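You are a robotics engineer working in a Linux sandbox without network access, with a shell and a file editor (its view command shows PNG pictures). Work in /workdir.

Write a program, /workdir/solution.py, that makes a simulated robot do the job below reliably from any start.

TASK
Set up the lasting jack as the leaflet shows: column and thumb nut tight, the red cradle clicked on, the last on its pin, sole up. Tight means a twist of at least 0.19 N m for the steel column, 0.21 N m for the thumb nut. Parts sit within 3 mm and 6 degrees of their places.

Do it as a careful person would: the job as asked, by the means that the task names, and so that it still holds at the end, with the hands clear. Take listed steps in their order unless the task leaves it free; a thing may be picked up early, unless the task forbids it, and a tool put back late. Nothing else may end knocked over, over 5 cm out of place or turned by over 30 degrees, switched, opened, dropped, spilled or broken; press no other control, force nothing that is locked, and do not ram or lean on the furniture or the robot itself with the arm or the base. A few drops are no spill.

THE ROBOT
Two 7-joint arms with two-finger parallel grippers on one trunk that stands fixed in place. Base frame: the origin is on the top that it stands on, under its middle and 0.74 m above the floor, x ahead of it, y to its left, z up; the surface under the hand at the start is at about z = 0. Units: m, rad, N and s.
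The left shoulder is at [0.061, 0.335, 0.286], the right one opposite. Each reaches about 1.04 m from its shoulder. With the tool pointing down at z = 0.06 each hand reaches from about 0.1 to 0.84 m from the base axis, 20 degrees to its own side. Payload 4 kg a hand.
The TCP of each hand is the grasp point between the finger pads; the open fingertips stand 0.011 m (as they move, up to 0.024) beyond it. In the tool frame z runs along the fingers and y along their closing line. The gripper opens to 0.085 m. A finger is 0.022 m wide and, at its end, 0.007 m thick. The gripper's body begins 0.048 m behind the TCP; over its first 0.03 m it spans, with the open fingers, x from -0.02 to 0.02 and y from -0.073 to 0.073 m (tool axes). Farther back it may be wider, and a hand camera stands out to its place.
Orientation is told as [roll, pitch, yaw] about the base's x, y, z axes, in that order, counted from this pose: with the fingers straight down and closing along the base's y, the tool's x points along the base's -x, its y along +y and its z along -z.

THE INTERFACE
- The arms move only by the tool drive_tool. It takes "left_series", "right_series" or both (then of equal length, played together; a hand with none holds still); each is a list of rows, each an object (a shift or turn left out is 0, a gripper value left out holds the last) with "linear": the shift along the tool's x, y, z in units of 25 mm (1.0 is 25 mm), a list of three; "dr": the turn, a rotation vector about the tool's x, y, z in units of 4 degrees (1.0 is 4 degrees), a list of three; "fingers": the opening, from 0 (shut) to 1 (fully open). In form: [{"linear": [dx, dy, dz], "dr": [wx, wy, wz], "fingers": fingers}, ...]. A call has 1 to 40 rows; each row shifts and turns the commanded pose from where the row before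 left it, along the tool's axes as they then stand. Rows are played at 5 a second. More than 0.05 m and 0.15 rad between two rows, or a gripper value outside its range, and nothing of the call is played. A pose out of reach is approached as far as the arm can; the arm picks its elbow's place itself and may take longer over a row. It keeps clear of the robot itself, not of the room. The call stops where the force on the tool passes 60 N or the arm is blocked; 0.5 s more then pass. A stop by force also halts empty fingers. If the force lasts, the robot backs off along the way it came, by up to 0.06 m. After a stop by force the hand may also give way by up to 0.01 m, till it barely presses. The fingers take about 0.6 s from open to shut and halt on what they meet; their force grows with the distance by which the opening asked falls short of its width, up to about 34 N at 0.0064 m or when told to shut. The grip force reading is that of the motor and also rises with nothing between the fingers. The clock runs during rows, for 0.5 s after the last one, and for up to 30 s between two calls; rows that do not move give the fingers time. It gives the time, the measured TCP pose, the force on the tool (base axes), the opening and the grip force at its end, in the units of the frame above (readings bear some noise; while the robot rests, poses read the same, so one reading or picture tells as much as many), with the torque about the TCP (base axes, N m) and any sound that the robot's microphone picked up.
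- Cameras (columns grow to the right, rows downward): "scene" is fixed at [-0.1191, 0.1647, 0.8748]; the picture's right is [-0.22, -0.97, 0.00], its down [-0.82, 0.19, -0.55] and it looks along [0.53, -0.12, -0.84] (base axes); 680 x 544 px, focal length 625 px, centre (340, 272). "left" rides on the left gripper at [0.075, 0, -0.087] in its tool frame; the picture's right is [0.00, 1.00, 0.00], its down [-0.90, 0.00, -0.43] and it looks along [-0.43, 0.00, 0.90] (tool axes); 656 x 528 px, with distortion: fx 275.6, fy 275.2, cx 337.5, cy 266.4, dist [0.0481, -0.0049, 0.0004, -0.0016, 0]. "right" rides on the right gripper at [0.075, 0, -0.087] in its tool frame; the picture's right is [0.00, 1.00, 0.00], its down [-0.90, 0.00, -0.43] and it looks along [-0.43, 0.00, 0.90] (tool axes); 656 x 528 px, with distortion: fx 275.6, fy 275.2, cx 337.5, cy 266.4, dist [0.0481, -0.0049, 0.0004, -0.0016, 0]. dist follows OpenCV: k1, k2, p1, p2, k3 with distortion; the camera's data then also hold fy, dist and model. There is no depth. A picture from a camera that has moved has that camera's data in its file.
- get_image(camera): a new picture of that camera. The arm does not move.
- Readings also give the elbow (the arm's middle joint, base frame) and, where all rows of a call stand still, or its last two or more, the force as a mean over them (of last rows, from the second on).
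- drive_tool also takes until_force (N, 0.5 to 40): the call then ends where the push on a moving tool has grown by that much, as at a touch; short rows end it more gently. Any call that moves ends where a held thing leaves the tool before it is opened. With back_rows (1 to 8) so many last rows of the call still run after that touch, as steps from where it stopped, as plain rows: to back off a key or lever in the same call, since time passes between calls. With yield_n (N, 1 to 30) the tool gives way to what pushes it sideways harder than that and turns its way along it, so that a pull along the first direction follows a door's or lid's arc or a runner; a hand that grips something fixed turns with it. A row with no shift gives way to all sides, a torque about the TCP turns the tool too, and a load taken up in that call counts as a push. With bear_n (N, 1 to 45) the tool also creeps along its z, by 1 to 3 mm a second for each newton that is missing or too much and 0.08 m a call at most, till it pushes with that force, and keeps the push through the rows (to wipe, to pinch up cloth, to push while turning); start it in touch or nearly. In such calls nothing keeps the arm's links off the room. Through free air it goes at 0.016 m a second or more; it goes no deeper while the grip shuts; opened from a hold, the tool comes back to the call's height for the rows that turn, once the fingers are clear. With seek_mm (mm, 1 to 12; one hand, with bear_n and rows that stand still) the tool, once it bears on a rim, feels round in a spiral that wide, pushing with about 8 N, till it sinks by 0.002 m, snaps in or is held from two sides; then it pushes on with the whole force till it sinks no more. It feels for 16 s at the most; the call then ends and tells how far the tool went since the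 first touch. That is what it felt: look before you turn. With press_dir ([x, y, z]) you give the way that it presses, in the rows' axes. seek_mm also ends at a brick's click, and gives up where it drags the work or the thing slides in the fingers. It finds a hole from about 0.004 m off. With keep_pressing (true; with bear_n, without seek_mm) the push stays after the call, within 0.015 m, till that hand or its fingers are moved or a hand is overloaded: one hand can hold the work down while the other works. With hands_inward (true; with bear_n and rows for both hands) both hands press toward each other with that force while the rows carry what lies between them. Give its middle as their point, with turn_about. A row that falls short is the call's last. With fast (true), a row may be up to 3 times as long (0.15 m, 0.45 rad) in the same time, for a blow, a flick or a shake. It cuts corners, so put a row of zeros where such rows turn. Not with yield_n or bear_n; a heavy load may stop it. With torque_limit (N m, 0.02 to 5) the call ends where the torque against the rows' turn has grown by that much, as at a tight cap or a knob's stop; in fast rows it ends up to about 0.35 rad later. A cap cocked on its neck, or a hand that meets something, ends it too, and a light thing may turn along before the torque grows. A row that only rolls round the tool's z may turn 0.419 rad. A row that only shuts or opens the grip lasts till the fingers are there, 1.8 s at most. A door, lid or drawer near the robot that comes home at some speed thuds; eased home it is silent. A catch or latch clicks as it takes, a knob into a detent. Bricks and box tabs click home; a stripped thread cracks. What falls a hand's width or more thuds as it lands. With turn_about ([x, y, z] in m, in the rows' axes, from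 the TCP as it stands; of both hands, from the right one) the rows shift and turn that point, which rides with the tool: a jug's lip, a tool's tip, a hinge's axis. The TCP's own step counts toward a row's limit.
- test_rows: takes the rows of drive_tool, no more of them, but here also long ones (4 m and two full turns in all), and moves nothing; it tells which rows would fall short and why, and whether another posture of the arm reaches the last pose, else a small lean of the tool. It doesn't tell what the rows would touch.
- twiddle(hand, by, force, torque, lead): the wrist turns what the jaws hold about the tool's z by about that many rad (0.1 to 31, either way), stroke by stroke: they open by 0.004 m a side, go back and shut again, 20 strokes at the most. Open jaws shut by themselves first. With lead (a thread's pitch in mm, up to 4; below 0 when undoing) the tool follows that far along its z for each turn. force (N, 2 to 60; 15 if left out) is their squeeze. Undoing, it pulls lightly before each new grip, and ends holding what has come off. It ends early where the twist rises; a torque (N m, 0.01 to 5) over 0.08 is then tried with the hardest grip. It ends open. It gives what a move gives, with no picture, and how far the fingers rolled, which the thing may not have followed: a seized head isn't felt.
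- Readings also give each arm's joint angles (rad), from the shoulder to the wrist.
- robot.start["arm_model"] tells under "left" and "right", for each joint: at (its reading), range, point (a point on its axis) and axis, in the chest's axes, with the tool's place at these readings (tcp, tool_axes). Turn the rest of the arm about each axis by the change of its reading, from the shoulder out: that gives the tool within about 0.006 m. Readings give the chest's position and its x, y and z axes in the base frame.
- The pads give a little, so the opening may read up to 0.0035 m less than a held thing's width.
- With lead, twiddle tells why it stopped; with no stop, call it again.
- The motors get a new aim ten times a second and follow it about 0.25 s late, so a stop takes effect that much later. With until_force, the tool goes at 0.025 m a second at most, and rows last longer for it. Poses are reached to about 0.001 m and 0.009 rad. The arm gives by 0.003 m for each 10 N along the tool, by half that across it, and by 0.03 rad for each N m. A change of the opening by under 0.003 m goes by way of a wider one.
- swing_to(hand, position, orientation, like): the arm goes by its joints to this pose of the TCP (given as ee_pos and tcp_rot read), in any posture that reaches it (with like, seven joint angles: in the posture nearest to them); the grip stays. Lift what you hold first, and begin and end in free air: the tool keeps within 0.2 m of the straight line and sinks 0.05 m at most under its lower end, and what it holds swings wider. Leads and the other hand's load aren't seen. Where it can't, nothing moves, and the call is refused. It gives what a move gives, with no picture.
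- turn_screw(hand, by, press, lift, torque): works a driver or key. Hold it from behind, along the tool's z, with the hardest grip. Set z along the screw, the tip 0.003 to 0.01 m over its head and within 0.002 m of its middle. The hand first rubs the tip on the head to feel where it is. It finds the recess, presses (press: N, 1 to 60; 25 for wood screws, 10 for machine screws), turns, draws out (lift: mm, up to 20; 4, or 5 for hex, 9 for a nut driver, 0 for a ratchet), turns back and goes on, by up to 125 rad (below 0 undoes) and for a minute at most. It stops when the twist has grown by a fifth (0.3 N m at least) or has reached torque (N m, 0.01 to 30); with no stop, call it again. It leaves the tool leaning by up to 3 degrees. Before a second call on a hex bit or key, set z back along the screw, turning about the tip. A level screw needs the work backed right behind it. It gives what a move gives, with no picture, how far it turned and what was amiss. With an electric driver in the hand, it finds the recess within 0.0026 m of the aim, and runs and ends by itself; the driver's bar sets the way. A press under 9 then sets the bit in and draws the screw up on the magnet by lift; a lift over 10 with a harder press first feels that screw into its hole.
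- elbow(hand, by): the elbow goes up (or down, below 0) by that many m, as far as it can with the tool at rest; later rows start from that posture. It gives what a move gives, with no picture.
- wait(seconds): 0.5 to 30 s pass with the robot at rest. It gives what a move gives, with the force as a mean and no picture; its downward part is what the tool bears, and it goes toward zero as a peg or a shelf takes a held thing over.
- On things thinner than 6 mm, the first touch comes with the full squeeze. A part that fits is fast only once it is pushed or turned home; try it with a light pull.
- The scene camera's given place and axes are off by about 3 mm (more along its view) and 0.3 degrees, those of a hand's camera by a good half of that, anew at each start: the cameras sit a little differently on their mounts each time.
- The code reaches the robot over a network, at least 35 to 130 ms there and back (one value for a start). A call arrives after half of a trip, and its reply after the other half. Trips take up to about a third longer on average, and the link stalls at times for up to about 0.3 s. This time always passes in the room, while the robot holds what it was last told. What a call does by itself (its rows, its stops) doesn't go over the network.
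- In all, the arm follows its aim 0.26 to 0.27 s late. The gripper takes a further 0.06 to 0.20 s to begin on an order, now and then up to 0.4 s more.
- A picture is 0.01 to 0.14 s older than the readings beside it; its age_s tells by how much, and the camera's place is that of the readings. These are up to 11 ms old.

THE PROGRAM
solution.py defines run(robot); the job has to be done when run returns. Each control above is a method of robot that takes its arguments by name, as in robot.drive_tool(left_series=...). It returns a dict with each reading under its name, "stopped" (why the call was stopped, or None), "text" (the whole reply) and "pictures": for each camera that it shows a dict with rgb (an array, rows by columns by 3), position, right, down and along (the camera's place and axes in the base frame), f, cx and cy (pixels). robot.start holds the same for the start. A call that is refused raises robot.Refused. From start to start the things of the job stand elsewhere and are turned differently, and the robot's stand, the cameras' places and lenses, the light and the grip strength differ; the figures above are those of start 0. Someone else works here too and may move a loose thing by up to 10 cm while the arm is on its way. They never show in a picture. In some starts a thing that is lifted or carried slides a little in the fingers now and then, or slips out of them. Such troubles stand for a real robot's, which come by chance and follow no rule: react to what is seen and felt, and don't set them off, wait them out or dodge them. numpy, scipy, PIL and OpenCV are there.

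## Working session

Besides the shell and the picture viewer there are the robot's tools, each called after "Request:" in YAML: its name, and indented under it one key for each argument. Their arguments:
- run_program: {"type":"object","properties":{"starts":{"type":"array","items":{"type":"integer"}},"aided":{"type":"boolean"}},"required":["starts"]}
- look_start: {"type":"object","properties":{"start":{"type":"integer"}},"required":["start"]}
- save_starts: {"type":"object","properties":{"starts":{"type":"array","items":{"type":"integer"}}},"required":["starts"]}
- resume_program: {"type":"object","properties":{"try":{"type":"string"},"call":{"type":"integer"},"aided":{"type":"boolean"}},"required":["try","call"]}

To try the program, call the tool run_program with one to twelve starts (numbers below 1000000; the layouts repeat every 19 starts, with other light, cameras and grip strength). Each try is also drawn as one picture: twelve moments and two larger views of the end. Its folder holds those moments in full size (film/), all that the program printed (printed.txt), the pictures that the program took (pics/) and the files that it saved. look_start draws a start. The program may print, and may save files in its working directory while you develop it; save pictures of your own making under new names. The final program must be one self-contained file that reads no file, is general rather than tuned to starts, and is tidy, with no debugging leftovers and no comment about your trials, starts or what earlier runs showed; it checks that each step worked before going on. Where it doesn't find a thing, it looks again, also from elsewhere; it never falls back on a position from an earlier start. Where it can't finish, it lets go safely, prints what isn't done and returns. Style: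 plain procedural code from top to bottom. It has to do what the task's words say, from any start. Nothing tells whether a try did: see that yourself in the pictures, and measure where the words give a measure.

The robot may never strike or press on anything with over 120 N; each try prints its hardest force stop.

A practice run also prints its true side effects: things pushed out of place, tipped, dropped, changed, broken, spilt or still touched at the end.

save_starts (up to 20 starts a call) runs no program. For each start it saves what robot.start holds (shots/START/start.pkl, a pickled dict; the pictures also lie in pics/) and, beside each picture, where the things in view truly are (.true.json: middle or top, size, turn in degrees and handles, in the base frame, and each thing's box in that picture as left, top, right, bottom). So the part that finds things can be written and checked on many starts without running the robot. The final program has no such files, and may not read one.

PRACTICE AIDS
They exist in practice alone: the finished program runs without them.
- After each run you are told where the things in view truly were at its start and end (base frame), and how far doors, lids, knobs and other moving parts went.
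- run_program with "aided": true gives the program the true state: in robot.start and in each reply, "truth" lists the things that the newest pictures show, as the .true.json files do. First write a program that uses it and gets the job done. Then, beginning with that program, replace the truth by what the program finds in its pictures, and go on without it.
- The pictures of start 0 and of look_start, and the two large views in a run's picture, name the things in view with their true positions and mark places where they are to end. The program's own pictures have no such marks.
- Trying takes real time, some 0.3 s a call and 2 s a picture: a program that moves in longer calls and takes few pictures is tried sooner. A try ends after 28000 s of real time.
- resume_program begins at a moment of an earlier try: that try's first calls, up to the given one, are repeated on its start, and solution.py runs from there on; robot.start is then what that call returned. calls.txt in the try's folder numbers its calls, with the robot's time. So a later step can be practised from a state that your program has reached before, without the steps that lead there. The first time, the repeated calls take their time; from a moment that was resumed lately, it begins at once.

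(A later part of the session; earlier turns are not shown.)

```bash
cd /workdir; cat src/a_base* src/b_arm*
```

```text
"""Sets up the lasting jack: column, pin, slide, spacer, nut, cradle, last.

Lengths are in m, except in the drawings of the parts (mm). Poses are 4 x 4
matrices. A grasp is the pose of the tool in the frame of the part it holds.
"""
from functools import lru_cache
from itertools import islice, product

import cv2
import numpy as np
from scipy.spatial import ConvexHull
from scipy.spatial.transform import Rotation

HANDS = ("left", "right")
OTHER = {"left": "right", "right": "left"}
SIDE = {"left": 1, "right": -1}
OPEN = 0.085
UP = np.array([0.0, 0.0, 1.0])
RANDOM = np.random.default_rng(0)

LINK = {}   # the robot
READ = {}   # its newest readings
ARM = {}    # the kinematics of each arm
MOUNT = {}  # each camera's deviation from its given place
ROOM = {}   # the bench's outline, the wall, the colour of the wood
WHERE = {}  # the pose of each thing that lies or is fitted somewhere
HELD = {}   # for each hand that holds a part: its name, the grasp and its width
MISSING = {}  # parts that are to be searched for, with the place to begin at
DONE = []   # the parts that are fitted and checked
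HEARD = []  # the sounds picked up while working on the present part
SETBACKS = []  # what went wrong with the present part


class Trouble(Exception):
    """A step did not work out; the text says why."""


# ---------------------------------------------------------------- poses

def pose(position=(0, 0, 0), turn=(0, 0, 0)):
    """A pose from a position and a rotation vector or matrix."""
    T = np.eye(4)
    T[:3, :3] = turn if np.ndim(turn) == 2 else cv2.Rodrigues(np.array(turn, float))[0]
    T[:3, 3] = position
    return T


def spin(angle):
    return pose(turn=(0, 0, angle))


def inverse(T):
    return pose(-T[:3, 3] @ T[:3, :3], T[:3, :3].T)


def apply(T, points):
    return np.asarray(points) @ T[:3, :3].T + T[:3, 3]


def unit(v):
    return v / (np.linalg.norm(v, axis=-1, keepdims=True) + 1e-12)


def squared_up(R):
    u, _, vt = np.linalg.svd(R)
    return u @ vt


def turn_between(A, B):
    """The rotation vector from pose A to pose B, in A's axes."""
    return Rotation.from_matrix(A[:3, :3].T @ B[:3, :3]).as_rotvec()


def gap(A, B):
    return np.linalg.norm(A[:3, 3] - B[:3, 3])


def raised(T, height):
    return pose((0, 0, height)) @ T


def backed(T, distance):
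    return T @ pose((0, 0, -distance))


def pointing(position, along, closing):
    """A tool pose from the way the fingers point and the line they close on."""
    return pose(position, np.column_stack([np.cross(closing, along), closing, along]))


DOWN = pose(turn=np.diag([-1.0, 1.0, -1.0]))


# ---------------------------------------------------------------- the things

def lathe(profile, at=(0, 0), sides=24):
    a = np.arange(sides) * 2 * np.pi / sides
    return np.array([np.c_[at[0] + r * np.cos(a), at[1] + r * np.sin(a), np.full(sides, z)]
                     for r, z in profile])


def block(x0, x1, y0, y1, z0, z1):
    return np.array([[(x0, y0, z), (x1, y0, z), (x1, y1, z), (x0, y1, z)] for z in (z0, z1)], float)


def rounded_slab(half_x, half_y, radius, height):
    a = np.concatenate([np.linspace(0, np.pi / 2, 5) + k * np.pi / 2 for k in range(4)])
    corner = np.repeat([(1, 1), (-1, 1), (-1, -1), (1, -1)], 5, 0) * (half_x - radius, half_y - radius)
    outline = corner + radius * np.c_[np.cos(a), np.sin(a)]
    return np.array([np.c_[outline, np.full(20, z)] for z in (0, height)])


def last_body():
    # Cross sections from heel to toe: x, middle y, sole z, top z, four half widths going up.
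    sections = [
        (-77.3, 0.5, 3.8, 22.0, 4.7, 4.0, 3.0, 2.0), (-74, 1.0, 0.7, 44.3, 14.9, 10.5, 6.1, 2.3),
        (-69, 1.0, 0.3, 61.8, 20.5, 15.7, 8.5, 3.9), (-61, 1.0, 0.3, 66.0, 25.8, 20.0, 10.5, 7.7),
        (-45, 0.4, 0.3, 66.0, 26.8, 20.2, 12.4, 8.7), (-20, 0.0, 0.3, 66.0, 25.8, 20.3, 12.0, 7.0),
        (-8, 0.0, 0.3, 60.4, 26.6, 20.4, 13.4, 6.3), (6, 0.1, 0.0, 48.5, 28.9, 24.0, 14.5, 5.7),
        (20, 0.5, 0.0, 37.6, 31.5, 27.7, 16.7, 5.3), (36, 0.8, 0.0, 31.2, 33.2, 31.3, 18.4, 5.6),
        (52, 1.6, 0.0, 26.5, 30.6, 29.4, 17.8, 5.7), (64, 1.8, 0.6, 24.0, 25.6, 24.5, 15.8, 4.8),
        (72, 2.3, 2.3, 20.6, 17.5, 17.5, 12.2, 4.2), (77.4, 2.3, 7.9, 15.1, 6.3, 5.7, 2.4, 2.2)]
    rings = []
    for x, y, sole, top, w0, w1, w2, w3 in sections:
        height = top - sole
        welt = min(7, 0.3 * height)
        half = np.array([(0.85 * w0, 0), (0.97 * w0, 0.35 * welt), (w0, welt),
                         (w1, welt + 0.45 * (height - welt)), (w2, welt + 0.85 * (height - welt)), (w3, height)])
        rings.append(np.c_[np.full(12, x), np.vstack([half, half[::-1] * (-1, 1)]) + (y, sole)])
    return np.array(rings)


def cradle_body():
    stations = [(-29, 22), (-27, 22), (-20, 16), (20, 16), (27, 22), (29, 22)]
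    return np.array([[(-11, y, 0), (-11, y, z), (11, y, z), (11, y, 0)] for y, z in stations], float)


def leaflet_body():
    return np.array([[(x, -96, 0), (x, 96, 0), (x, 55, 265)] for x in (-210, 210)], float)


def bore(radius, at, z):
    """The mouth of a hole, drawn as a thin disc."""
    return lathe([(radius, z), (radius, z + 0.05)], at, 16)


def make_model(colour, solids, round_=False, smooth=False):
    """A mesh of stacked rings, with samples of its edges and of its skin."""
    vertices, faces, boxes, count = [], [], [], 0
    for rings in solids:
        m, n = rings.shape[:2]
        i = np.arange(n)
        j = (i + 1) % n
        for a in count + n * np.arange(m - 1):
            faces += [np.c_[a + i, a + j, a + n + j], np.c_[a + i, a + n + j, a + n + i]]
        end = count + m * n
        faces += [np.c_[count + j, count + i, np.full(n, end)], np.c_[end - n + i, end - n + j, np.full(n, end + 1)]]
        v = np.vstack([rings.reshape(-1, 3), rings[0].mean(0), rings[-1].mean(0)]) / 1000
        vertices.append(v)
        boxes.append((pose((v.max(0) + v.min(0)) / 2), np.ptp(v, axis=0) / 2))
        count = end + 2
    V, F = np.vstack(vertices), np.vstack(faces)
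    corners = V[F]
    cross = np.cross(corners[:, 1] - corners[:, 0], corners[:, 2] - corners[:, 0])
    normals, areas = unit(cross), np.linalg.norm(cross, axis=1) / 2
    size = np.ptp(V, axis=0).max()

    owner = {(f[k], f[(k + 1) % 3]): i for i, f in enumerate(F) for k in range(3)}
    edges = []
    for (a, b), f in owner.items():
        g = owner[b, a]
        if a < b and normals[f] @ normals[g] < 0.99999:
            n = max(1, round(np.linalg.norm(V[a] - V[b]) / (0.0012 + size / 50)))
            edges += [(*(V[a] + (V[b] - V[a]) * (k + 0.5) / n), *unit(V[b] - V[a]), f, g) for k in range(n)]
    edges = np.array(edges)
    pair = edges[:, 6:].astype(int)
    crease = ((normals[pair[:, 0]] * normals[pair[:, 1]]).sum(1) < 0.88) & (not smooth)

    n = int(np.clip(areas.sum() / 0.004 ** 2, 200, 2000))
    on_face = RANDOM.choice(len(F), n, p=areas / areas.sum())
    skin = (corners[on_face] * RANDOM.dirichlet((1, 1, 1), n)[:, :, None]).sum(1)
    cloud = np.vstack([edges[:, :3], skin])
    cloud = cloud[np.unique(np.round(cloud / 0.003), axis=0, return_index=True)[1]]
    volumes = np.linalg.det(corners)
    return dict(colour=colour, round=round_, size=size, vertices=V, corners=corners, normals=normals, boxes=boxes,
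                edge=edges[:, :3], tangent=edges[:, 3:6], pair=pair, crease=crease, skin=skin, on_face=on_face,
                cloud=cloud, centre=volumes @ corners.sum(1) / 4 / volumes.sum())


PLATE_HALF, PLATE_TOP = np.array([0.125, 0.05]), 0.016
SHORT_STUD, LONG_STUD, POST = -75.0, 88.0, 21.5
LAST_HOLE = (-41.6, 1.2, 66.0)
MODEL = {
    "plate": make_model("blue", [
        rounded_slab(124.8, 49.9, 12, 15.8), block(13, 103, 15.6, 23, 16, 20.3), block(13, 103, -23, -15.6, 16, 20.3),
        lathe([(6, 16), (6, 27), (5, 28)], (SHORT_STUD, 0), 12), lathe([(4, 16), (4, 44), (3, 45)], (LONG_STUD, 0), 12)]
        + [bore(4.7, (x, y), 16.85) for x in (-110, 110) for y in (-38, 38)]),
    "leaflet": make_model("paper", [leaflet_body()]),
    "holder": make_model("pine", [block(-30, 30, -30, 30, 0, 16), block(-7, 7, -7, 7, 16, 16.05)]),
    "column": make_model("steel", [lathe([(16, 0), (16, 51), (16.3, 52), (16.3, 75), (6, 75), (6, 55)])], True),
    "pin": make_model("brass", [lathe([(5.7, 0), (5.7, 20), (12.5, 20), (12.5, 28), (4.7, 28), (4.7, 50.5),
                                       (3.2, 52)])], True),
    "slide": make_model("steel", [block(-50, 50, -15, 15, 0, 10), block(-44, -26, -9, 9, 10, 104.5),
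                                  block(-40, -30, -5, 5, 104.5, 113), bore(4.5, (31.5, 0), 10)]),
    "spacer": make_model("black", [lathe([(4.4, 4.4), (4.4, 0), (12.9, 0), (12.9, 9), (4.4, 9), (4.4, 4.6)])], True),
    "nut": make_model("brass", [lathe([(4.3, 8.9), (4.3, 0), (10, 0), (10, 6), (15.7, 6), (15.7, 18), (4.3, 18),
                                       (4.3, 9.1)])], True),
    "cradle": make_model("red", [cradle_body()]),
    "last": make_model("green", [last_body(), bore(5.5, LAST_HOLE[:2], 66.05)], smooth=True),
}

ORDER = ("column", "pin", "slide", "spacer", "nut", "cradle", "last")


def in_plate(x, y, z, turn=(0, 0, 0)):
    return pose(np.array([x, y, z]) / 1000, turn)


# Each part's place on the plate, and how far above that it first meets what it goes onto.
SEAT = {"column": in_plate(SHORT_STUD, 0, 16), "pin": in_plate(SHORT_STUD, 0, 71),
        "slide": in_plate(POST + 35, 0, 16), "spacer": in_plate(LONG_STUD, 0, 26), "nut": in_plate(LONG_STUD, 0, 35),
        "cradle": in_plate(POST, 0, 120.5),
        "last": in_plate(SHORT_STUD - LAST_HOLE[0], LAST_HOLE[1], 99 + LAST_HOLE[2], (np.pi, 0, 0))}
ENTRY = {"column": 0.012, "pin": 0.020, "slide": 0.029, "spacer": 0.019, "nut": 0.010, "cradle": 0.0085, "last": 0.024}
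# For the threaded parts: how far they screw down, their pitch, and the twist that counts as tight.
THREAD = {"column": (0.007, 0.00175, 0.19), "nut": (0.007, 0.00125, 0.21)}


def seat(name):
    return WHERE["plate"] @ SEAT[name]


def symmetries(name):
    turns = 24 if MODEL[name]["round"] else 2 if name == "cradle" else 1
    return [spin(2 * np.pi * k / turns) for k in range(turns)]


def centre(name, T):
    return apply(T, MODEL[name]["centre"])


# ---------------------------------------------------------------- kinematics

PARKED = np.array([0, -0.3, 0, 1.3, 0, 1.1, 0])  # the posture in which an idle arm is out of the way


def learn_arms(start):
    chest = np.array(start["chest position"])
    for hand in HANDS:
        given = start["arm_model"][hand]
        arm = ARM[hand] = dict(at=np.array(given["at"]), range=np.array(given["range"]),
                               points=np.array(given["point"]) + chest, axes=unit(np.array(given["axis"])),
                               tool=pose(given["tcp"] + chest, squared_up(np.transpose(given["tool_axes"]))))
        T, points, axes = forward(hand, np.zeros(7))
        arm.update(signs=np.sign(axes.sum(1)), shoulder=points[1], upright=T[:3, :3],
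                   lengths=np.diff([points[1, 2], points[3, 2], points[5, 2], T[2, 3]]))


def forward(hand, q):
    """The tool's pose at these joint angles, and each joint's point and axis."""
    arm = ARM[hand]
    R, shift = np.eye(3), np.zeros(3)
    points, axes = np.zeros((7, 3)), np.zeros((7, 3))
    for i in range(7):
        points[i], axes[i] = R @ arm["points"][i] + shift, R @ arm["axes"][i]
        R = R @ cv2.Rodrigues(arm["axes"][i] * (q[i] - arm["at"][i]))[0]
        shift = points[i] - R @ arm["points"][i]
    return pose(shift, R) @ arm["tool"], points, axes


def follow(hand, q, goal):
    """The posture that the arm takes when it is driven from q to a pose close by."""
    for _ in range(3):
        T, points, axes = forward(hand, q)
        error = np.r_[goal[:3, 3] - T[:3, 3], cv2.Rodrigues(goal[:3, :3] @ T[:3, :3].T)[0].ravel()]
        J = np.r_[np.cross(axes, T[:3, 3] - points).T, axes.T]
        q = q + J.T @ np.linalg.solve(J @ J.T + 1e-5 * np.eye(6), error)
    return q


def within_range(hand, q, spare=0.06):
    low, high = ARM[hand]["range"].T
    return bool(np.all(q > low + spare) and np.all(q < high - spare) and q[3] > 0.3)


def zyz(R, sign):
    return [np.arctan2(sign * R[1, 2], sign * R[0, 2]), sign * np.arccos(np.clip(R[2, 2], -1, 1)),
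            np.arctan2(sign * R[2, 1], -sign * R[2, 0])]


def postures(hand, goal, swivels=(0.0, 0.3, -0.3, 0.65, -0.65)):
    """Yields elbow-up postures that reach the pose, the most natural first."""
    arm = ARM[hand]
    upper, fore, reach = arm["lengths"]
    wrist = goal[:3, 3] - reach * goal[:3, 2] - arm["shoulder"]
    span = np.linalg.norm(wrist)
    if not 0.25 < span < upper + fore - 0.008:
        return
    way = wrist / span
    along = (upper ** 2 - fore ** 2 + span ** 2) / (2 * span)
    top = unit(UP - way * way[2]) * np.sqrt(upper ** 2 - along ** 2)
    for swivel in swivels:
        elbow = along * way + top * np.cos(swivel) + np.cross(way, top) * np.sin(swivel) * SIDE[hand]
        z, f = elbow / upper, (wrist - elbow) / fore
        y = unit(np.cross(z, f))
        shoulder = min((zyz(np.column_stack([np.cross(y, z), y, z]), s) for s in (1, -1)), key=lambda a: abs(a[2]))
        rest = np.array([np.cross(y, f), y, f]) @ goal[:3, :3] @ arm["upright"].T
        q = np.r_[shoulder, np.arccos(z @ f), zyz(rest, 1)] * arm["signs"]
        if within_range(hand, q):
            q = follow(hand, q, goal)
            if within_range(hand, q):
                yield q


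# ---------------------------------------------------------------- clearance

def fingertip(width):
    """How far the fingertips stand beyond the TCP at this opening."""
    return 0.024 - 0.057 + np.sqrt(0.057 ** 2 - (width / 2 - 0.005) ** 2)


@lru_cache
def hand_boxes(width):
    """The hand as boxes in the tool frame: pose, half sizes and padding of each."""
    y, z = width / 2, fingertip(width)
    bars = [((y + 0.004, z), (y + 0.004, z - 0.012), 0.011, 0.004, 0.0),
            ((y + 0.0075, z - 0.010), (y + 0.0075, z - 0.042), 0.011, 0.0075, 0.0),
            ((y + 0.004, z - 0.047), (y + 0.032, z - 0.047), 0.018, 0.007, 0.001),
            ((y + 0.026, z - 0.048), (0.062, -0.078), 0.018, 0.007, 0.002),
            ((y + 0.010, z - 0.046), (0.016, -0.084), 0.018, 0.005, 0.001)]
    boxes = []
    for a, b, half_x, thick, padding in bars:
        for side in (1, -1):
            a3, b3 = np.array([0, side * a[0], a[1]]), np.array([0, side * b[0], b[1]])
            along = unit(b3 - a3)
            boxes.append((pointing((a3 + b3) / 2, along, np.array([0, along[2], -along[1]])),
                          (half_x, thick, np.linalg.norm(b3 - a3) / 2), padding))
    return boxes + [(pose(middle), half, padding) for middle, half, padding in [
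        ((0, 0, -0.075), (0.019, 0.030, 0.026), 0.001), ((0, 0, -0.088), (0.018, 0.066, 0.012), 0.003),
        ((0.021, 0, -0.099), (0.077, 0.018, 0.019), 0.004), ((0.050, 0, -0.150), (0.033, 0.047, 0.014), 0.004),
        ((0, 0, -0.205), (0, 0, 0.090), 0.046)]]


def part_boxes(name, grasp):
    return [(inverse(grasp) @ T, half, 0.0) for T, half in MODEL[name]["boxes"]]


def pack(boxes):
    return tuple(np.array(column, float) for column in zip(*boxes))


def beads(a, b, radius, step=0.03):
    """A rod as a row of balls (x, y, z, radius)."""
    line = np.linspace(a, b, int(np.linalg.norm(np.subtract(a, b)) / step) + 2)
    return np.c_[line, np.full(len(line), radius)]


def as_balls(points, radius=0.0):
    return np.c_[points, np.full(len(points), radius)]


def stand_balls():
    """The pole with its bracket and the feet of the arms."""
    rods = [beads((0, 0, 0), (0, 0, 0.035), 0.048, 0.01), beads((0, 0, 0.09), (-0.16, 0, 0.72), 0.02, 0.02),
            beads((-0.16, 0, 0.72), (-0.16, 0, 0.85), 0.022), beads((-0.17, 0, 0.88), (-0.11, 0, 0.88), 0.075)]
    rods += [beads((-0.105, y, 0.088), (0.06, y, 0.088), 0.014, 0.01) for y in (-0.017, 0, 0.017)]
    for hand in HANDS:
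        x, y, z = ARM[hand]["shoulder"]
        rods += [beads((x, y, 0), (x, y, 0.17), 0.05, 0.02), beads((x, y, 0.2), (x, y, z), 0.062),
                 beads((x - 0.022, y, 0), (x - 0.022, y, 0.1), 0.042, 0.02)]
    return np.vstack(rods)


def limb_balls(points):
    elbow = points[3]
    return np.vstack([beads(0.6 * points[1] + 0.4 * elbow, elbow, 0.06), beads(elbow, points[5], 0.055)])


def hand_balls(T, width):
    balls = []
    for box, half, padding in hand_boxes(width):
        grid = np.meshgrid(*[np.linspace(-h, h, int(np.ceil(h / 0.006)) + 1) for h in half])
        balls.append(as_balls(apply(T @ box, np.reshape(grid, (3, -1)).T), padding))
    return np.vstack(balls)


def arm_balls(hand, q, width):
    """A whole arm with its hand, as an obstacle."""
    T, points, _ = forward(hand, q)
    return np.vstack([limb_balls(points), beads(points[1], points[3], 0.06), hand_balls(T, width)])


def obstacles(hand, without=(), other_arm=None):
    """Everything that this hand must keep clear of, as balls; the other arm as it stands or as given."""
    other = OTHER[hand]
    balls = [stand_balls(), arm_balls(other, joints(other), opening(other)) if other_arm is None else other_arm]
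    for name, T in WHERE.items():
        if name not in without:
            balls.append(as_balls(apply(T, MODEL[name]["cloud"]), 0.009 if name == "leaflet" else 0.0005))
    if other in HELD and HELD[other]["name"] not in without:
        balls.append(as_balls(apply(held_pose(other), MODEL[HELD[other]["name"]]["cloud"])))
    return np.asfortranarray(np.vstack(balls))


def box_gap(T, packed, balls):
    """The least distance, up to 0.04, between boxes that ride on the pose T and the balls."""
    frames, halves, paddings = packed
    local = T[:3, :3].T @ balls.T[:3] - (T[:3, 3] @ T[:3, :3])[:, None]
    extent = np.einsum("bij,bj->bi", np.abs(frames[:, :3, :3]), halves) + paddings[:, None]
    low, high = (frames[:, :3, 3] - extent).min(0), (frames[:, :3, 3] + extent).max(0)
    near = np.maximum(low[:, None] - local, local - high[:, None]).max(0) - balls[:, 3] < 0.04
    if not near.any():
        return 0.04
    inside = frames[:, :3, :3].transpose(0, 2, 1) @ (local[:, near] - frames[:, :3, 3:])
    beyond = np.abs(inside) - halves[:, :, None]
    distance = np.sqrt((np.maximum(beyond, 0) ** 2).sum(1)) + np.minimum(beyond.max(1), 0)
    return min(0.04, (distance - paddings[:, None] - balls[near, 3]).min())


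def lowest_point(T, packed, plane):
    """How far the boxes stay in front of a plane."""
    frames, halves, paddings = packed
    world = T @ frames
    height = world[:, :3, 3] @ plane[:3] + plane[3]
    return (height - (np.abs(plane[:3] @ world[:, :3, :3]) * halves).sum(1) - paddings).min()


def arm_gap(hand, q, packed, balls):
    """The least distance from the hand or its arm to anything else."""
    T, points, _ = forward(hand, q)
    shoulder = beads(points[1], 0.3 * points[1] + 0.7 * points[3], 0.055)
    least = min(box_gap(T, packed, balls), box_gap(T, packed, shoulder),
                *(lowest_point(T, packed, plane) for plane in ROOM["planes"]))
    for a, b, radius in ((0.6 * points[1] + 0.4 * points[3], points[3], 0.06), (points[3], points[5], 0.055)):
        high = balls[balls[:, 2] + balls[:, 3] > min(a[2], b[2]) - radius - 0.04].T
        offsets = high[:3] - a[:, None]
        offsets -= np.outer(b - a, np.clip((b - a) @ offsets / ((b - a) @ (b - a)), 0, 1))
        distance = np.sqrt((offsets ** 2).sum(0)) - high[3]
        ends = ROOM["planes"] @ np.array([[*a, 1], [*b, 1]]).T
        least = min(least, distance.min(initial=1) - radius, ends.min() - radius)
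    return least


def carried_boxes(hand):
    load = part_boxes(HELD[hand]["name"], HELD[hand]["grasp"]) if hand in HELD else []
    return pack(hand_boxes(opening(hand)) + load)


def between(A, B, step, turn_step):
    """Evenly spaced poses after A, up to and with B."""
    turn = turn_between(A, B)
    n = int(max(1, np.ceil(gap(A, B) / step), np.ceil(np.linalg.norm(turn) / turn_step)))
    return [pose(A[:3, 3] + (B[:3, 3] - A[:3, 3]) * s, (A @ pose(turn=turn * s))[:3, :3])
            for s in np.arange(1, n + 1) / n]


def drivable(hand, q, goals, packed, balls, margin):
    """The posture after straight moves through the goals, or None if they can't be made."""
    for goal in goals:
        for T in between(forward(hand, q)[0], goal, 0.02, 0.2):
            q = follow(hand, q, T)
            if not within_range(hand, q, 0.03) or gap(forward(hand, q)[0], T) > 0.002:
                return None
            if arm_gap(hand, q, packed, balls) < margin:
                return None
    return q


def sweep(a, b):
    """About how far the hand moves between two postures."""
    return np.abs(b - a) @ (0.5, 0.6, 0.4, 0.5, 0.25, 0.3, 0.12)


def route(hand, start, goal, packed, balls):
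    """Postures that lead from start to goal with room to spare, or None."""
    ends = [(forward(hand, q)[0], arm_gap(hand, q, packed, balls) - 0.002) for q in (start, goal)]

    def roomy(q):
        T = forward(hand, q)[0]
        return arm_gap(hand, q, packed, balls) >= min([0.02] + [room + 0.12 * gap(T, end) for end, room in ends])

    def free(a, b):
        n = int(sweep(a, b) / 0.025) + 2
        return all(roomy(a + (b - a) * i / n) for i in sorted(range(1, n + 1), key=lambda i: i % 4))

    def over(q, height):
        T = forward(hand, q)[0]
        for _ in range(int(max(0, height - T[2, 3]) / 0.02)):
            T = raised(T, 0.02)
            higher = follow(hand, q, T)
            if not within_range(hand, higher):
                break
            q = higher
        return q

    def straightened(path):
        k = next((k for k in range(len(path) - 1, 1, -1) if free(path[0], path[k])), 1)
        return [path[k]] + (straightened(path[k:]) if k < len(path) - 1 else [])

    if free(start, goal):
        return [goal]
    for height in (0.13, 0.2, 0.28, 0.38):
        a, b = over(start, height), over(goal, height)
        if free(a, b) and free(start, a) and free(goal, b):
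            return [a, b, goal]
    # Failing that, paths branch out at random from both ends until two of them can be joined.
    trees = [[[q]] + [[q, up] for up in (over(q, 0.2), over(q, 0.3)) if free(q, up)] for q in (start, goal)]
    for attempt in range(3000):
        growing, others = trees[attempt % 2], trees[1 - attempt % 2]
        aim = (start + goal + PARKED) / 3 + RANDOM.normal(size=7) * (0.9, 0.5, 0.5, 0.5, 0.7, 0.6, 1.5)
        path = min(growing, key=lambda p: sweep(p[-1], aim))
        q = path[-1] + (aim - path[-1]) * min(1, RANDOM.uniform(0.03, 0.3) / sweep(path[-1], aim))
        place = forward(hand, q)[0][:3, 3]
        if within_range(hand, q) and (hand not in HELD or on_bench(place) and place[2] < 0.5) and free(path[-1], q):
            growing.append(path + [q])
            partner = min(others, key=lambda p: sweep(p[-1], q))
            if free(q, partner[-1]):
                return straightened((path + [q] + partner[::-1])[::-1 if attempt % 2 else 1])
    return None


# ---------------------------------------------------------------- moving

def call(control, **arguments):
    try:
        reply = getattr(LINK["robot"], control)(**arguments)
    except LINK["robot"].Refused as refusal:
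        raise Trouble(f"{control} was refused: {refusal}") from refusal
    READ.update(reply)
    HEARD.extend(reply["heard"].split(", ") if reply.get("heard") else [])
    return reply


def tool(hand):
    return pose(READ[hand + "_ee_pos"], Rotation.from_euler("xyz", READ[hand + "_tcp_rot"]).as_matrix()) @ DOWN


def joints(hand):
    return np.array(READ[hand + "_joint angles"])


def opening(hand):
    return float(np.clip(READ[hand + "_grip_width"], 0, OPEN))


def held_pose(hand):
    return tool(hand) @ inverse(HELD[hand]["grasp"])


def rows_between(A, B, step=0.03, turn_step=0.13):
    rows = []
    for T in between(A, B, step, turn_step):
        rows.append({"linear": (apply(inverse(A), T[:3, 3]) / 0.025).tolist(),
                     "dr": (turn_between(A, T) / np.radians(4)).tolist()})
        A = T
    return rows


def drive(hand, rows, **options):
    return call("drive_tool", **{hand + "_series": rows}, **options)


def glide(hand, goal, step=0.02, **options):
    """A straight move; tells why it stopped short, if it did."""
    return drive(hand, rows_between(tool(hand), goal, max(step, gap(tool(hand), goal) / 36)) + [{}] * 3,
                 **options)["stopped"]


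def settle(hand, goal, tolerance=0.0004):
    """Brings the tool to the pose as exactly as the arm allows; tells whether nothing was in its way."""
    for _ in range(5):
        stopped = glide(hand, goal, until_force=6)
        check_hold(hand)
        error = apply(inverse(goal), tool(hand)[:3, 3]) * (1, 1, 0.4)
        if stopped or np.linalg.norm(error) < tolerance and np.linalg.norm(turn_between(tool(hand), goal)) < 0.008:
            break
    return gap(tool(hand), goal) < 0.003


def set_fingers(hand, width):
    drive(hand, [{"fingers": float(np.clip(width / OPEN, 0, 1))}, {}, {}])


def check_hold(hand):
    """Notices a part that has left the fingers."""
    if hand in HELD and opening(hand) < 0.55 * HELD[hand]["width"]:
        name, where = HELD[hand]["name"], held_pose(hand)
        del HELD[hand]
        MISSING[name] = where[:3, 3] * (1, 1, 0)
        raise Trouble(f"the {name} slipped out of the fingers")


def swing(hand, goal, hop_size=1.0):
    """Goes to a posture along the straight line between the joint angles."""
    start = joints(hand)
    hops = int(np.ceil((np.abs(goal - start) / (0.8, 0.6, 0.8, 0.7, 1.0, 0.9, 2.6)).max() / hop_size))
    for hop in range(1, hops + 1):
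        q = start + (goal - start) * hop / hops
        T = forward(hand, q)[0]
        try:
            stopped = call("swing_to", hand=hand, position=T[:3, 3].tolist(), like=q.tolist(),
                           orientation=Rotation.from_matrix((T @ DOWN)[:3, :3]).as_euler("xyz").tolist())["stopped"]
        except Trouble:
            if hop_size < 0.2:
                raise
            swing(hand, goal, hop_size / 2.5)
            return
        check_hold(hand)
        if stopped:
            raise Trouble(f"the {hand} arm was stopped on its way: {stopped}")


def travel(hand, goal):
    """Takes the arm to a posture, round whatever is in between."""
    stops = route(hand, joints(hand), goal, carried_boxes(hand), obstacles(hand))
    if stops is None:
        raise Trouble(f"there is no free way for the {hand} arm")
    for q in stops:
        if np.abs(q - joints(hand)).max() > 0.04:
            swing(hand, q)


def park(hand):
    if np.abs(joints(hand) - PARKED).max() > 0.15:
        travel(hand, PARKED)
```

```bash
cd /workdir; cat src/c_see.py
```

```text
# ---------------------------------------------------------------- pictures

CAMERA_AT = np.array([0.075, 0.0, -0.087])
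CAMERA_AXES = pose(turn=(0, -np.arctan2(0.4305, 0.9026), 0)) @ spin(np.pi / 2)


def take_picture(camera):
    """A picture with its camera's data, with the parts of it that the robot hides marked."""
    if camera in HANDS:
        drive(camera, [{}] * 2)
    given = call("get_image", camera=camera)["pictures"][camera]
    axes = squared_up(np.column_stack([given["right"], given["down"], given["along"]]))
    place = pose(given["position"], axes)
    if camera in HANDS:
        place[:3, 3] = tool(camera)[:3, 3] + axes @ CAMERA_AXES[:3, :3].T @ CAMERA_AT
    rgb = cv2.GaussianBlur(given["rgb"].astype(np.float32), (0, 0), 0.7) + 4
    picture = dict(camera=camera, place=place, rgb=rgb, maps={}, bend=np.array(given.get("dist", np.zeros(5))),
                   focal=np.array([given["f"], given.get("fy", given["f"])]),
                   middle=np.array([given["cx"], given["cy"]]))

    red, green, blue = cv2.split(np.log(rgb[::4, ::4]))
    woody = (np.abs(red - green - 0.3) < 0.16) & (np.abs(green - blue - 0.36) < 0.2) & (green > 3.7)
    if woody.mean() > 0.15 or (camera, "wood") not in ROOM:
        ROOM[camera, "wood"] = np.median(rgb[::4, ::4][woody], 0) if woody.any() else np.array([125, 96, 70])
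    picture["wood"] = ROOM[camera, "wood"]

    hidden = picture["hidden"] = np.zeros(rgb.shape[:2], np.uint8)
    balls = np.vstack([stand_balls()] + [limb_balls(forward(hand, joints(hand))[1]) for hand in HANDS])
    local = apply(inverse(place), balls[:, :3])
    for point, radius in zip(local, balls[:, 3]):
        if point[2] > 0.3 * np.linalg.norm(point):
            cover(picture, point + 1.08 * radius * GLOBE)
    for hand in HANDS:
        for box, half, padding in hand_boxes(opening(hand)):
            cover(picture, apply(inverse(place) @ tool(hand) @ box, LATTICE * (np.array(half) + 0.7 * padding)))
    if "leaflet" in WHERE and not HELD:
        hide_leaflet(picture)
    return picture


LATTICE = np.reshape(np.meshgrid(*[np.linspace(-1, 1, 7)] * 3), (3, -1)).T
SQUARE = LATTICE[LATTICE[:, 2] == 0, :2]
GLOBE = unit(LATTICE[np.abs(LATTICE).max(1) == 1][::3])


def cover(picture, local):
    """Marks as hidden what lies within the outline of these points (in the camera's frame)."""
    local = local[(local[:, 2] > 0.4 * np.linalg.norm(local, axis=1)) & (local[:, 2] > 0.012)]
    if len(local) > 2:
        cv2.fillConvexPoly(picture["hidden"], cv2.convexHull(pixels(picture, local).round().astype(np.int32)), 1)


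def camera_pose(picture):
    return picture["place"] @ MOUNT.get(picture["camera"], np.eye(4))


def pixels(picture, local):
    """Where points of the camera's frame appear."""
    depth = np.maximum(local[..., 2], 0.3 * np.linalg.norm(local, axis=-1))
    x, y = local[..., 0] / depth, local[..., 1] / depth
    k1, k2, p1, p2, k3 = picture["bend"]
    r2 = x * x + y * y
    grow = 1 + r2 * (k1 + r2 * (k2 + r2 * k3))
    bent = [x * grow + 2 * p1 * x * y + p2 * (r2 + 2 * x * x), y * grow + p1 * (r2 + 2 * y * y) + 2 * p2 * x * y]
    return np.stack(bent, -1) * picture["focal"] + picture["middle"]


def seen_at(picture, pixel, height):
    """The point at this height that a pixel shows, or None."""
    flat = cv2.undistortPoints(np.reshape((pixel - picture["middle"]) / picture["focal"], (1, 1, 2)),
                               np.eye(3), picture["bend"]).ravel()
    C = camera_pose(picture)
    ray = C[:3, :3] @ np.r_[flat, 1]
    return C[:3, 3] + ray * (height - C[2, 3]) / ray[2] if ray[2] < -0.2 else None


def sample(image, at, outside=0.0):
    flat = np.reshape(at, (-1, at.shape[-2], 2)).astype(np.float32)
    if not flat.size:
        return np.zeros(at.shape[:-1] + image.shape[2:], np.float32)
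    values = cv2.remap(image, flat, None, cv2.INTER_LINEAR, borderValue=outside)
    return values.reshape(at.shape[:-1] + image.shape[2:])


def shown(picture, at):
    return sample(picture["hidden"], at, outside=1) == 0


def ramp(value, low, high):
    return np.clip((value - low) / (high - low), 0, 1)


def colour_map(picture, colour):
    """How much each pixel looks like a material, judged against the bench's wood."""
    if colour not in picture["maps"]:
        red, light, blue = cv2.split(np.log(picture["rgb"] / picture["wood"]).astype(np.float32))
        redder, yellower = red - light, light - blue
        colder = -redder - yellower
        picture["maps"][colour] = {
            "wood": lambda: ramp(np.abs(redder), 0.2, 0.1) * ramp(np.abs(yellower), 0.3, 0.15),
            "pine": lambda: ramp(light - cv2.blur(light, (15, 15)), -0.15, -0.4) * ramp(np.abs(redder), 0.3, 0.2),
            "green": lambda: ramp(redder, -0.15, -0.3) * ramp(yellower, -0.05, 0.2),
            "red": lambda: ramp(redder, 0.2, 0.5) * ramp(yellower, 0.3, 0.1),
            "brass": lambda: ramp(yellower - 0.8 * redder, 0.12, 0.35) * ramp(redder, -0.27, -0.17),
            "blue": lambda: ramp(colder, 0.65, 0.85),
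            "steel": lambda: ramp(colder, 0.22, 0.42) * ramp(colder, 0.85, 0.7) * ramp(light, -0.8, -0.5),
            "black": lambda: ramp(colder, 0.85, 0.72) * np.maximum(ramp(light, -0.1, -0.35) * ramp(colder, 0.15, 0.35),
                                                                   ramp(light, -0.9, -1.25) * ramp(colder, -0.35, -0.2)),
        }[colour]()
    return picture["maps"][colour]


# ---------------------------------------------------------------- matching a model to pictures

def unhidden(model, points, eye, front):
    """Which points the model's own faces leave in sight of the eye."""
    corners = model["corners"][front]
    u_side, v_side, to_eye = corners[:, 1] - corners[:, 0], corners[:, 2] - corners[:, 0], eye - corners[:, 0]
    rays = points - eye
    det = rays @ np.cross(v_side, u_side).T + 1e-30
    lever = np.cross(to_eye, u_side)
    u, v = rays @ np.cross(v_side, to_eye).T / det, rays @ lever.T / det
    along = (v_side * lever).sum(1) / det
    limit = 1 - 0.0007 / np.linalg.norm(rays, axis=1)
    return ~((u >= 0) & (v >= 0) & (u + v <= 1) & (along > 0) & (along < limit[:, None])).any(1)


def outline(model, picture, placed):
    """The edge samples in sight when the model stands at `placed` in the camera's frame.

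    Gives their numbers, pixels and normals in the picture, and which faces are turned to the camera.
    """
    eye = inverse(placed)[:3, 3]
    front = (model["normals"] * (eye - model["corners"][:, 0])).sum(1) > 0
    one, two = front[model["pair"].T]
    index = np.flatnonzero((one != two) | (one & model["crease"]))
    index = index[unhidden(model, model["edge"][index], eye, front)]
    at = pixels(picture, apply(placed, model["edge"][index]))
    along = unit(pixels(picture, apply(placed, model["edge"][index] + 1e-4 * model["tangent"][index])) - at)
    return index, at, np.c_[-along[:, 1], along[:, 0]], front


def edge_offsets(picture, at, normals, reach):
    """How far along its normal each point is from the likeliest edge, and how clear that edge is."""
    steps = np.arange(-reach - 1, reach + 1.01, 0.5)
    profile = sample(picture["rgb"], at[:, None] + normals[:, None] * steps[:, None]) / picture["wood"][1]
    slope = np.linalg.norm(profile[:, 2:] - profile[:, :-2], axis=2)
    steps = steps[2:-2]
    peak = (slope[:, 1:-1] >= slope[:, :-2]) & (slope[:, 1:-1] >= slope[:, 2:])
    best = np.argmax(np.sqrt(slope[:, 1:-1]) * peak * np.exp(-(steps / reach) ** 2), 1)
    row = np.arange(len(at))
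    before, top, after = slope[row, best], slope[row, best + 1], slope[row, best + 2]
    finer = np.clip(0.5 * (before - after) / np.minimum(before - 2 * top + after, -1e-9), -0.5, 0.5)
    return steps[best] + 0.5 * finer, ramp(top * peak[row, best], 0.03, 0.11)


def fit_edges(name, pictures, placed, spread, reaches):
    """The values x that lay the model's edges on those of the pictures.

    placed(x, picture) is the model's pose in the camera's frame; x is expected within `spread` of zero.
    """
    model, spread = MODEL[name], np.array(spread, float)
    x = np.zeros(len(spread))
    for reach in reaches:
        slopes, misses, weights = [], [], []
        for picture in pictures:
            index, at, normals, _ = outline(model, picture, placed(x, picture))
            keep = shown(picture, at + 2 * normals) & shown(picture, at - 2 * normals)
            if keep.sum() < 5:
                continue
            points, at, normals = model["edge"][index[keep]], at[keep], normals[keep]
            offsets, clear = edge_offsets(picture, at, normals, reach)
            moved = [pixels(picture, apply(placed(x + step, picture), points)) for step in 1e-5 * np.eye(len(x))]
            slopes.append(((np.array(moved) - at) * normals).sum(2).T / 1e-5)
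            misses.append(offsets)
            weights.append(clear * (0.2 if picture["camera"] == "scene" else 1))
        if not slopes:
            break
        J, miss, weight = np.vstack(slopes), np.concatenate(misses), np.concatenate(weights)
        step = np.zeros(len(x))
        for scale in (1.0, 0.5, 0.3, 0.3):
            w = weight / (1 + ((miss - J @ step) / (scale * reach)) ** 2) / reach
            step = np.linalg.solve(J.T * w @ J + np.diag(spread ** -2.0), J.T * w @ miss - x / spread ** 2)
        x = x + step
    return x


ON_BENCH = (0.02, 0.02, 1e-5, 1e-5, 1e-5, 0.2)
LOOSE = (0.01, 0.01, 0.004, 0.08, 0.08, 0.1)


def refine(name, T, pictures, spread=ON_BENCH, reaches=(5, 3, 2, 1.5), axes=np.eye(3)):
    """The pose near T that fits the pictures best; `spread` is its freedom along and about the axes."""
    pivot = pose(centre(name, T), axes)

    def moved(x):
        return pivot @ pose(x[:3], x[3:]) @ inverse(pivot) @ T

    fitted = moved(fit_edges(name, pictures, lambda x, p: inverse(camera_pose(p)) @ moved(x), spread, reaches))
    return fitted @ spin(-turn_between(T, fitted)[2]) if MODEL[name]["round"] else fitted


def probes(name, T, picture):
    """Pixels that should have the part's colour, pixels beside them that should not, and its edges."""
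    model = MODEL[name]
    placed = inverse(camera_pose(picture)) @ T
    index, at, normals, front = outline(model, picture, placed)
    # Upright steel faces mirror the bench, so only those turned upward show the steel's colour.
    painted = front & ((model["normals"] @ T[2, :3] > 0.4) | (model["colour"] != "steel"))
    skin = model["skin"][painted[model["on_face"]]][:150]
    skin = skin[unhidden(model, skin, inverse(placed)[:3, 3], front)]
    one, two = painted[model["pair"][index].T]
    beside = (at + normals * np.where(one, 2.5, -2.5)[:, None])[one != two]
    return pixels(picture, apply(placed, skin)), beside, at, normals


def colour_match(name, picture, inside, beside):
    """How well the colours agree with the probes; these may be stacked for many shifts."""
    image = colour_map(picture, MODEL[name]["colour"])
    means = []
    for at, doubt in ((inside, 0.0), (beside, 0.5)):
        free = shown(picture, at)
        means.append(((sample(image, at) * free).sum(-1) + 3 * doubt) / (free.sum(-1) + 3))
    return means[0] * (1 - means[1])


def agreement(name, T, pictures):
    """How well the pictures bear out this pose, from 0 to 1."""
    total, weight = 0.0, 1e-9
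    for picture in pictures:
        inside, beside, at, normals = probes(name, T, picture)
        free = shown(picture, at)
        if free.sum() < max(10, 0.25 * len(at)):
            continue
        offsets, clear = edge_offsets(picture, at[free], normals[free], 2.5)
        edges = np.mean(clear * ramp(np.abs(offsets), 1.8, 0.7))
        colours = edges if name == "holder" else colour_match(name, picture, inside, beside)
        share = free.mean() ** 2 / gap(camera_pose(picture), T) ** 2
        total, weight = total + share * np.sqrt(edges * colours), weight + share
    return total / weight


def best_fit(name, T, pictures, spread=ON_BENCH, axes=np.eye(3)):
    """Refines the pose and tries jumps from there, as edges can lock onto their neighbours; gives pose and worth."""
    def fitted(start):
        result = refine(name, start, pictures, spread, (7, 5, 3, 2, 1.5), axes)
        return result, agreement(name, result, pictures)

    def jumps(start):
        found = [pose(size * axes[:, k]) for k in range(3) if spread[k] > 0.003 for size in (0.007, -0.007)]
        if spread is ON_BENCH and MODEL[name]["size"] > 0.1:
            # A long part may also have been matched end for end, or too far along.
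            middle = pose(apply(start, MODEL[name]["boxes"][0][0][:3, 3]))
            found += [pose(size * start[:3, 0] * (1, 1, 0)) @ middle @ spin(turn) @ inverse(middle)
                      for size in (0, 0.017, -0.017) for turn in (0, np.pi) if size or turn]
        return [jump @ start for jump in found]

    best = fitted(T)
    for _ in range(3):
        if best[1] > 0.72:
            break
        other = max(map(fitted, jumps(best[0])), key=lambda f: f[1])
        if other[1] < best[1] + 0.03:
            break
        best = other
    return best


def best_views(point, pictures, count):
    """The pictures that show the place from nearest."""
    ring = point + 0.015 * GLOBE[::6]
    rated = [(shown(p, pixels(p, apply(inverse(camera_pose(p)), ring))).mean()
              / np.linalg.norm(camera_pose(p)[:3, 3] - point), i) for i, p in enumerate(pictures)]
    return [pictures[i] for worth, i in sorted(rated, reverse=True)[:count] if worth > 0.5]


def resting_poses(name):
    """The ways in which the part can lie on a flat top, the one it was set out in first."""
    model = MODEL[name]
    facets = ConvexHull(model["vertices"]).equations
    heights = -(facets[:, :3] @ model["centre"] + facets[:, 3])
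    feet = model["centre"] + facets[:, :3] * heights[:, None]
    stable = (feet @ facets[:, :3].T + facets[:, 3]).max(1) < 2e-5
    poses, downs = [np.eye(4)], [-UP, UP] if name == "spacer" else [-UP]
    for facet in facets[stable][np.argsort(heights[stable])]:
        n = facet[:3]
        if all(abs(n[2] - m[2]) > 0.1 if model["round"] else n @ m < 0.95 for m in downs):
            downs.append(n)
            axis = np.cross(n, -UP) if n[2] < 0.999 else np.array([1.0, 0, 0])
            poses.append(pose((0, 0, -facet[3]), unit(axis) * np.arccos(np.clip(-n[2], -1, 1))))
    return poses


def on_bench(point, border=0.0):
    if "bench" not in ROOM:
        return True
    local = apply(inverse(WHERE["plate"]), point)[..., :2]
    return np.all((local > ROOM["bench"][0] + border) & (local < ROOM["bench"][1] - border), axis=-1)


def patches(name, pictures):
    """Patches that have the part's colour and about its size: the two clearest at each place."""
    model, found = MODEL[name], []
    for picture in pictures:
        mask = (colour_map(picture, model["colour"]) > 0.5) & (picture["hidden"] == 0)
        _, _, stats, middles = cv2.connectedComponentsWithStats(mask.astype(np.uint8))
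        for (left, top, width, height, area), middle in zip(stats[1:], middles[1:]):
            point = seen_at(picture, middle, 0.015) if area > 8 else None
            if point is None or not on_bench(point, -0.03):
                continue
            scale = np.linalg.norm(point - camera_pose(picture)[:3, 3]) / picture["focal"][0]
            share = np.sqrt(area) * scale / model["size"]
            # The holder has the bench's colour; it gives itself away by its small dark hole.
            if 0.12 < share < 1.5 and (name != "holder" or share < 0.28 and area > 0.36 * max(width, height) ** 2):
                whole = shown(picture, (left - 2, top - 2) + (SQUARE + 1) / 2 * (width + 3, height + 3)).mean()
                found.append((whole ** 4 * np.sqrt(area), point, picture, middle))
    chosen = []
    for patch in sorted(found, key=lambda f: -f[0]):
        if sum(np.linalg.norm(patch[1] - other[1]) < 0.02 + 0.2 * model["size"] for other in chosen) < 2:
            chosen.append(patch)
    return [(picture, middle) for _, _, picture, middle in chosen]


def over_plate(point, border):
    return bool(np.all(np.abs(apply(inverse(WHERE["plate"]), point)[:2]) < PLATE_HALF + border))


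def guesses(name, picture, middle, rest):
    """Rough poses in which the part, resting so on the bench or on the plate, would make this patch; best first."""
    model, found = MODEL[name], []
    plain = model["round"] and abs(rest[2, 2]) > 0.99
    for yaw in [0] if plain else np.arange(0, np.pi / 2 if name == "holder" else 2 * np.pi, np.pi / 12):
        T = spin(yaw) @ rest
        up = model["normals"][model["on_face"]] @ T[2, :3] > (0.4 if model["colour"] == "steel" else -0.3)
        heart = apply(T, model["skin"][up].mean(0))
        point = seen_at(picture, middle, heart[2] + PLATE_TOP)
        if name == "plate" or not over_plate(point, 0.003):
            point = seen_at(picture, middle, heart[2])
        T = pose(point - heart) @ T
        shift = np.zeros(2)
        if name == "holder":
            worth = agreement(name, T, [picture])
        else:
            inside, beside, at, _ = probes(name, T, picture)
            for share in (0.2, 0.05):
                shifts = shift + SQUARE * share * np.ptp(at, axis=0).max()
                worths = colour_match(name, picture, inside + shifts[:, None], beside + shifts[:, None])
                worth, shift = worths.max(), shifts[worths.argmax()]
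        moved = seen_at(picture, middle + shift, point[2])
        if moved is not None and worth > 0.15:
            found.append((worth, pose(moved - point) @ T))
    return [T for _, T in sorted(found, key=lambda f: -f[0])]


def find(name, pictures, rests=(np.eye(4),), spread=ON_BENCH):
    """Searches the pictures for a part; gives its likeliest pose and how well that agrees."""
    def views_of(T):
        return best_views(centre(name, T), pictures, 3)

    def promise(T):
        if name == "holder":
            return agreement(name, T, views_of(T))
        return np.mean([colour_match(name, p, *probes(name, T, p)[:2]) for p in views_of(T)] or [0])

    fitted, places = [], patches(name, pictures)
    for rest in rests:
        rough = [T for picture, middle in places for T in guesses(name, picture, middle, rest)[:4]
                 if not taken(name, centre(name, T))]
        for T in sorted(rough, key=promise, reverse=True)[:10 if len(rests) == 1 else 4]:
            fitted.append(refine(name, T, views_of(T), ON_BENCH, (7, 5, 3, 2)))
    fitted = sorted(fitted, key=lambda T: agreement(name, T, views_of(T)), reverse=True)[:3]
    return max((best_fit(name, T, views_of(T), spread) for T in fitted), key=lambda f: f[1], default=(None, 0.0))


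def taken(name, point):
    """Whether the robot's stand or another part is known to fill this place."""
    balls = [stand_balls()] + [[np.r_[centre(other, T), 0.02]]
                               for other, T in WHERE.items() if other not in (name, "plate")]
    balls = np.vstack(balls)
    return np.any(np.linalg.norm(balls[:, :3] - point, axis=1) < balls[:, 3])


# ---------------------------------------------------------------- the bench

def hide_leaflet(picture):
    corners = MODEL["leaflet"]["cloud"] * (1.02, 1.04, 1.02)
    cover(picture, apply(inverse(camera_pose(picture)) @ WHERE["leaflet"], corners))


def map_bench(pictures):
    """Finds the bench's edges, the leaflet and the wall behind it from where wood is seen; tells whether it did."""
    cell, plate = 0.005, WHERE["plate"]
    ticks = np.arange(-1, 1.001, cell)
    grid = apply(plate, np.stack(np.meshgrid(ticks, ticks, [0.0]), -1)[:, :, 0])
    wood = np.zeros(grid.shape[:2], np.float32)
    for picture in pictures:
        at = pixels(picture, apply(inverse(camera_pose(picture)), grid))
        wood = np.maximum(wood, sample(colour_map(picture, "wood"), at) * shown(picture, at))
    solid = cv2.morphologyEx((wood > 0.9).astype(np.uint8), cv2.MORPH_OPEN, np.ones((7, 7)))
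    _, labels, stats, _ = cv2.connectedComponentsWithStats(solid)
    top = labels == 1 + np.argmax(stats[1:, 4])
    spans = [ticks[top.sum(axis) * cell > 0.2] for axis in (0, 1)]
    ROOM["bench"] = np.array([[span[0] for span in spans], [span[-1] for span in spans]])

    x, y = np.meshgrid(*[np.arange(-55, 56) * cell] * 2)
    best = (-np.inf, None)
    for yaw in np.radians(np.arange(-60, 61, 3)):
        across, deep = np.abs(x * np.cos(yaw) + y * np.sin(yaw)), y * np.cos(yaw) - x * np.sin(yaw)
        foot = (across < 0.21) & (deep > -0.096) & (deep < -0.03)
        front = (across < 0.21) & (deep < -0.096) & (deep > -0.13)
        sides = (across > 0.21) & (across < 0.245) & (deep > -0.096) & (deep < -0.03)
        fit = cv2.filter2D(wood, -1, (front / front.sum() + sides / sides.sum()) / 2 - foot / foot.sum())
        row, column = np.unravel_index(fit.argmax(), fit.shape)
        if fit.max() > best[0]:
            best = (fit.max(), plate @ pose((ticks[column], ticks[row], 0), (0, 0, yaw)))
    if best[0] < 0.55:
        return False
    WHERE["leaflet"] = refine("leaflet", best[1], pictures, (0.01, 0.01, 1e-5, 1e-5, 1e-5, 0.04))
    for picture in pictures:
        hide_leaflet(picture)
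    wall = -plate[:3, 1]
    ROOM["planes"] = np.array([np.r_[UP, 0], np.r_[wall, ROOM["bench"][1, 1] - wall @ plate[:3, 3]]])
    return True
```

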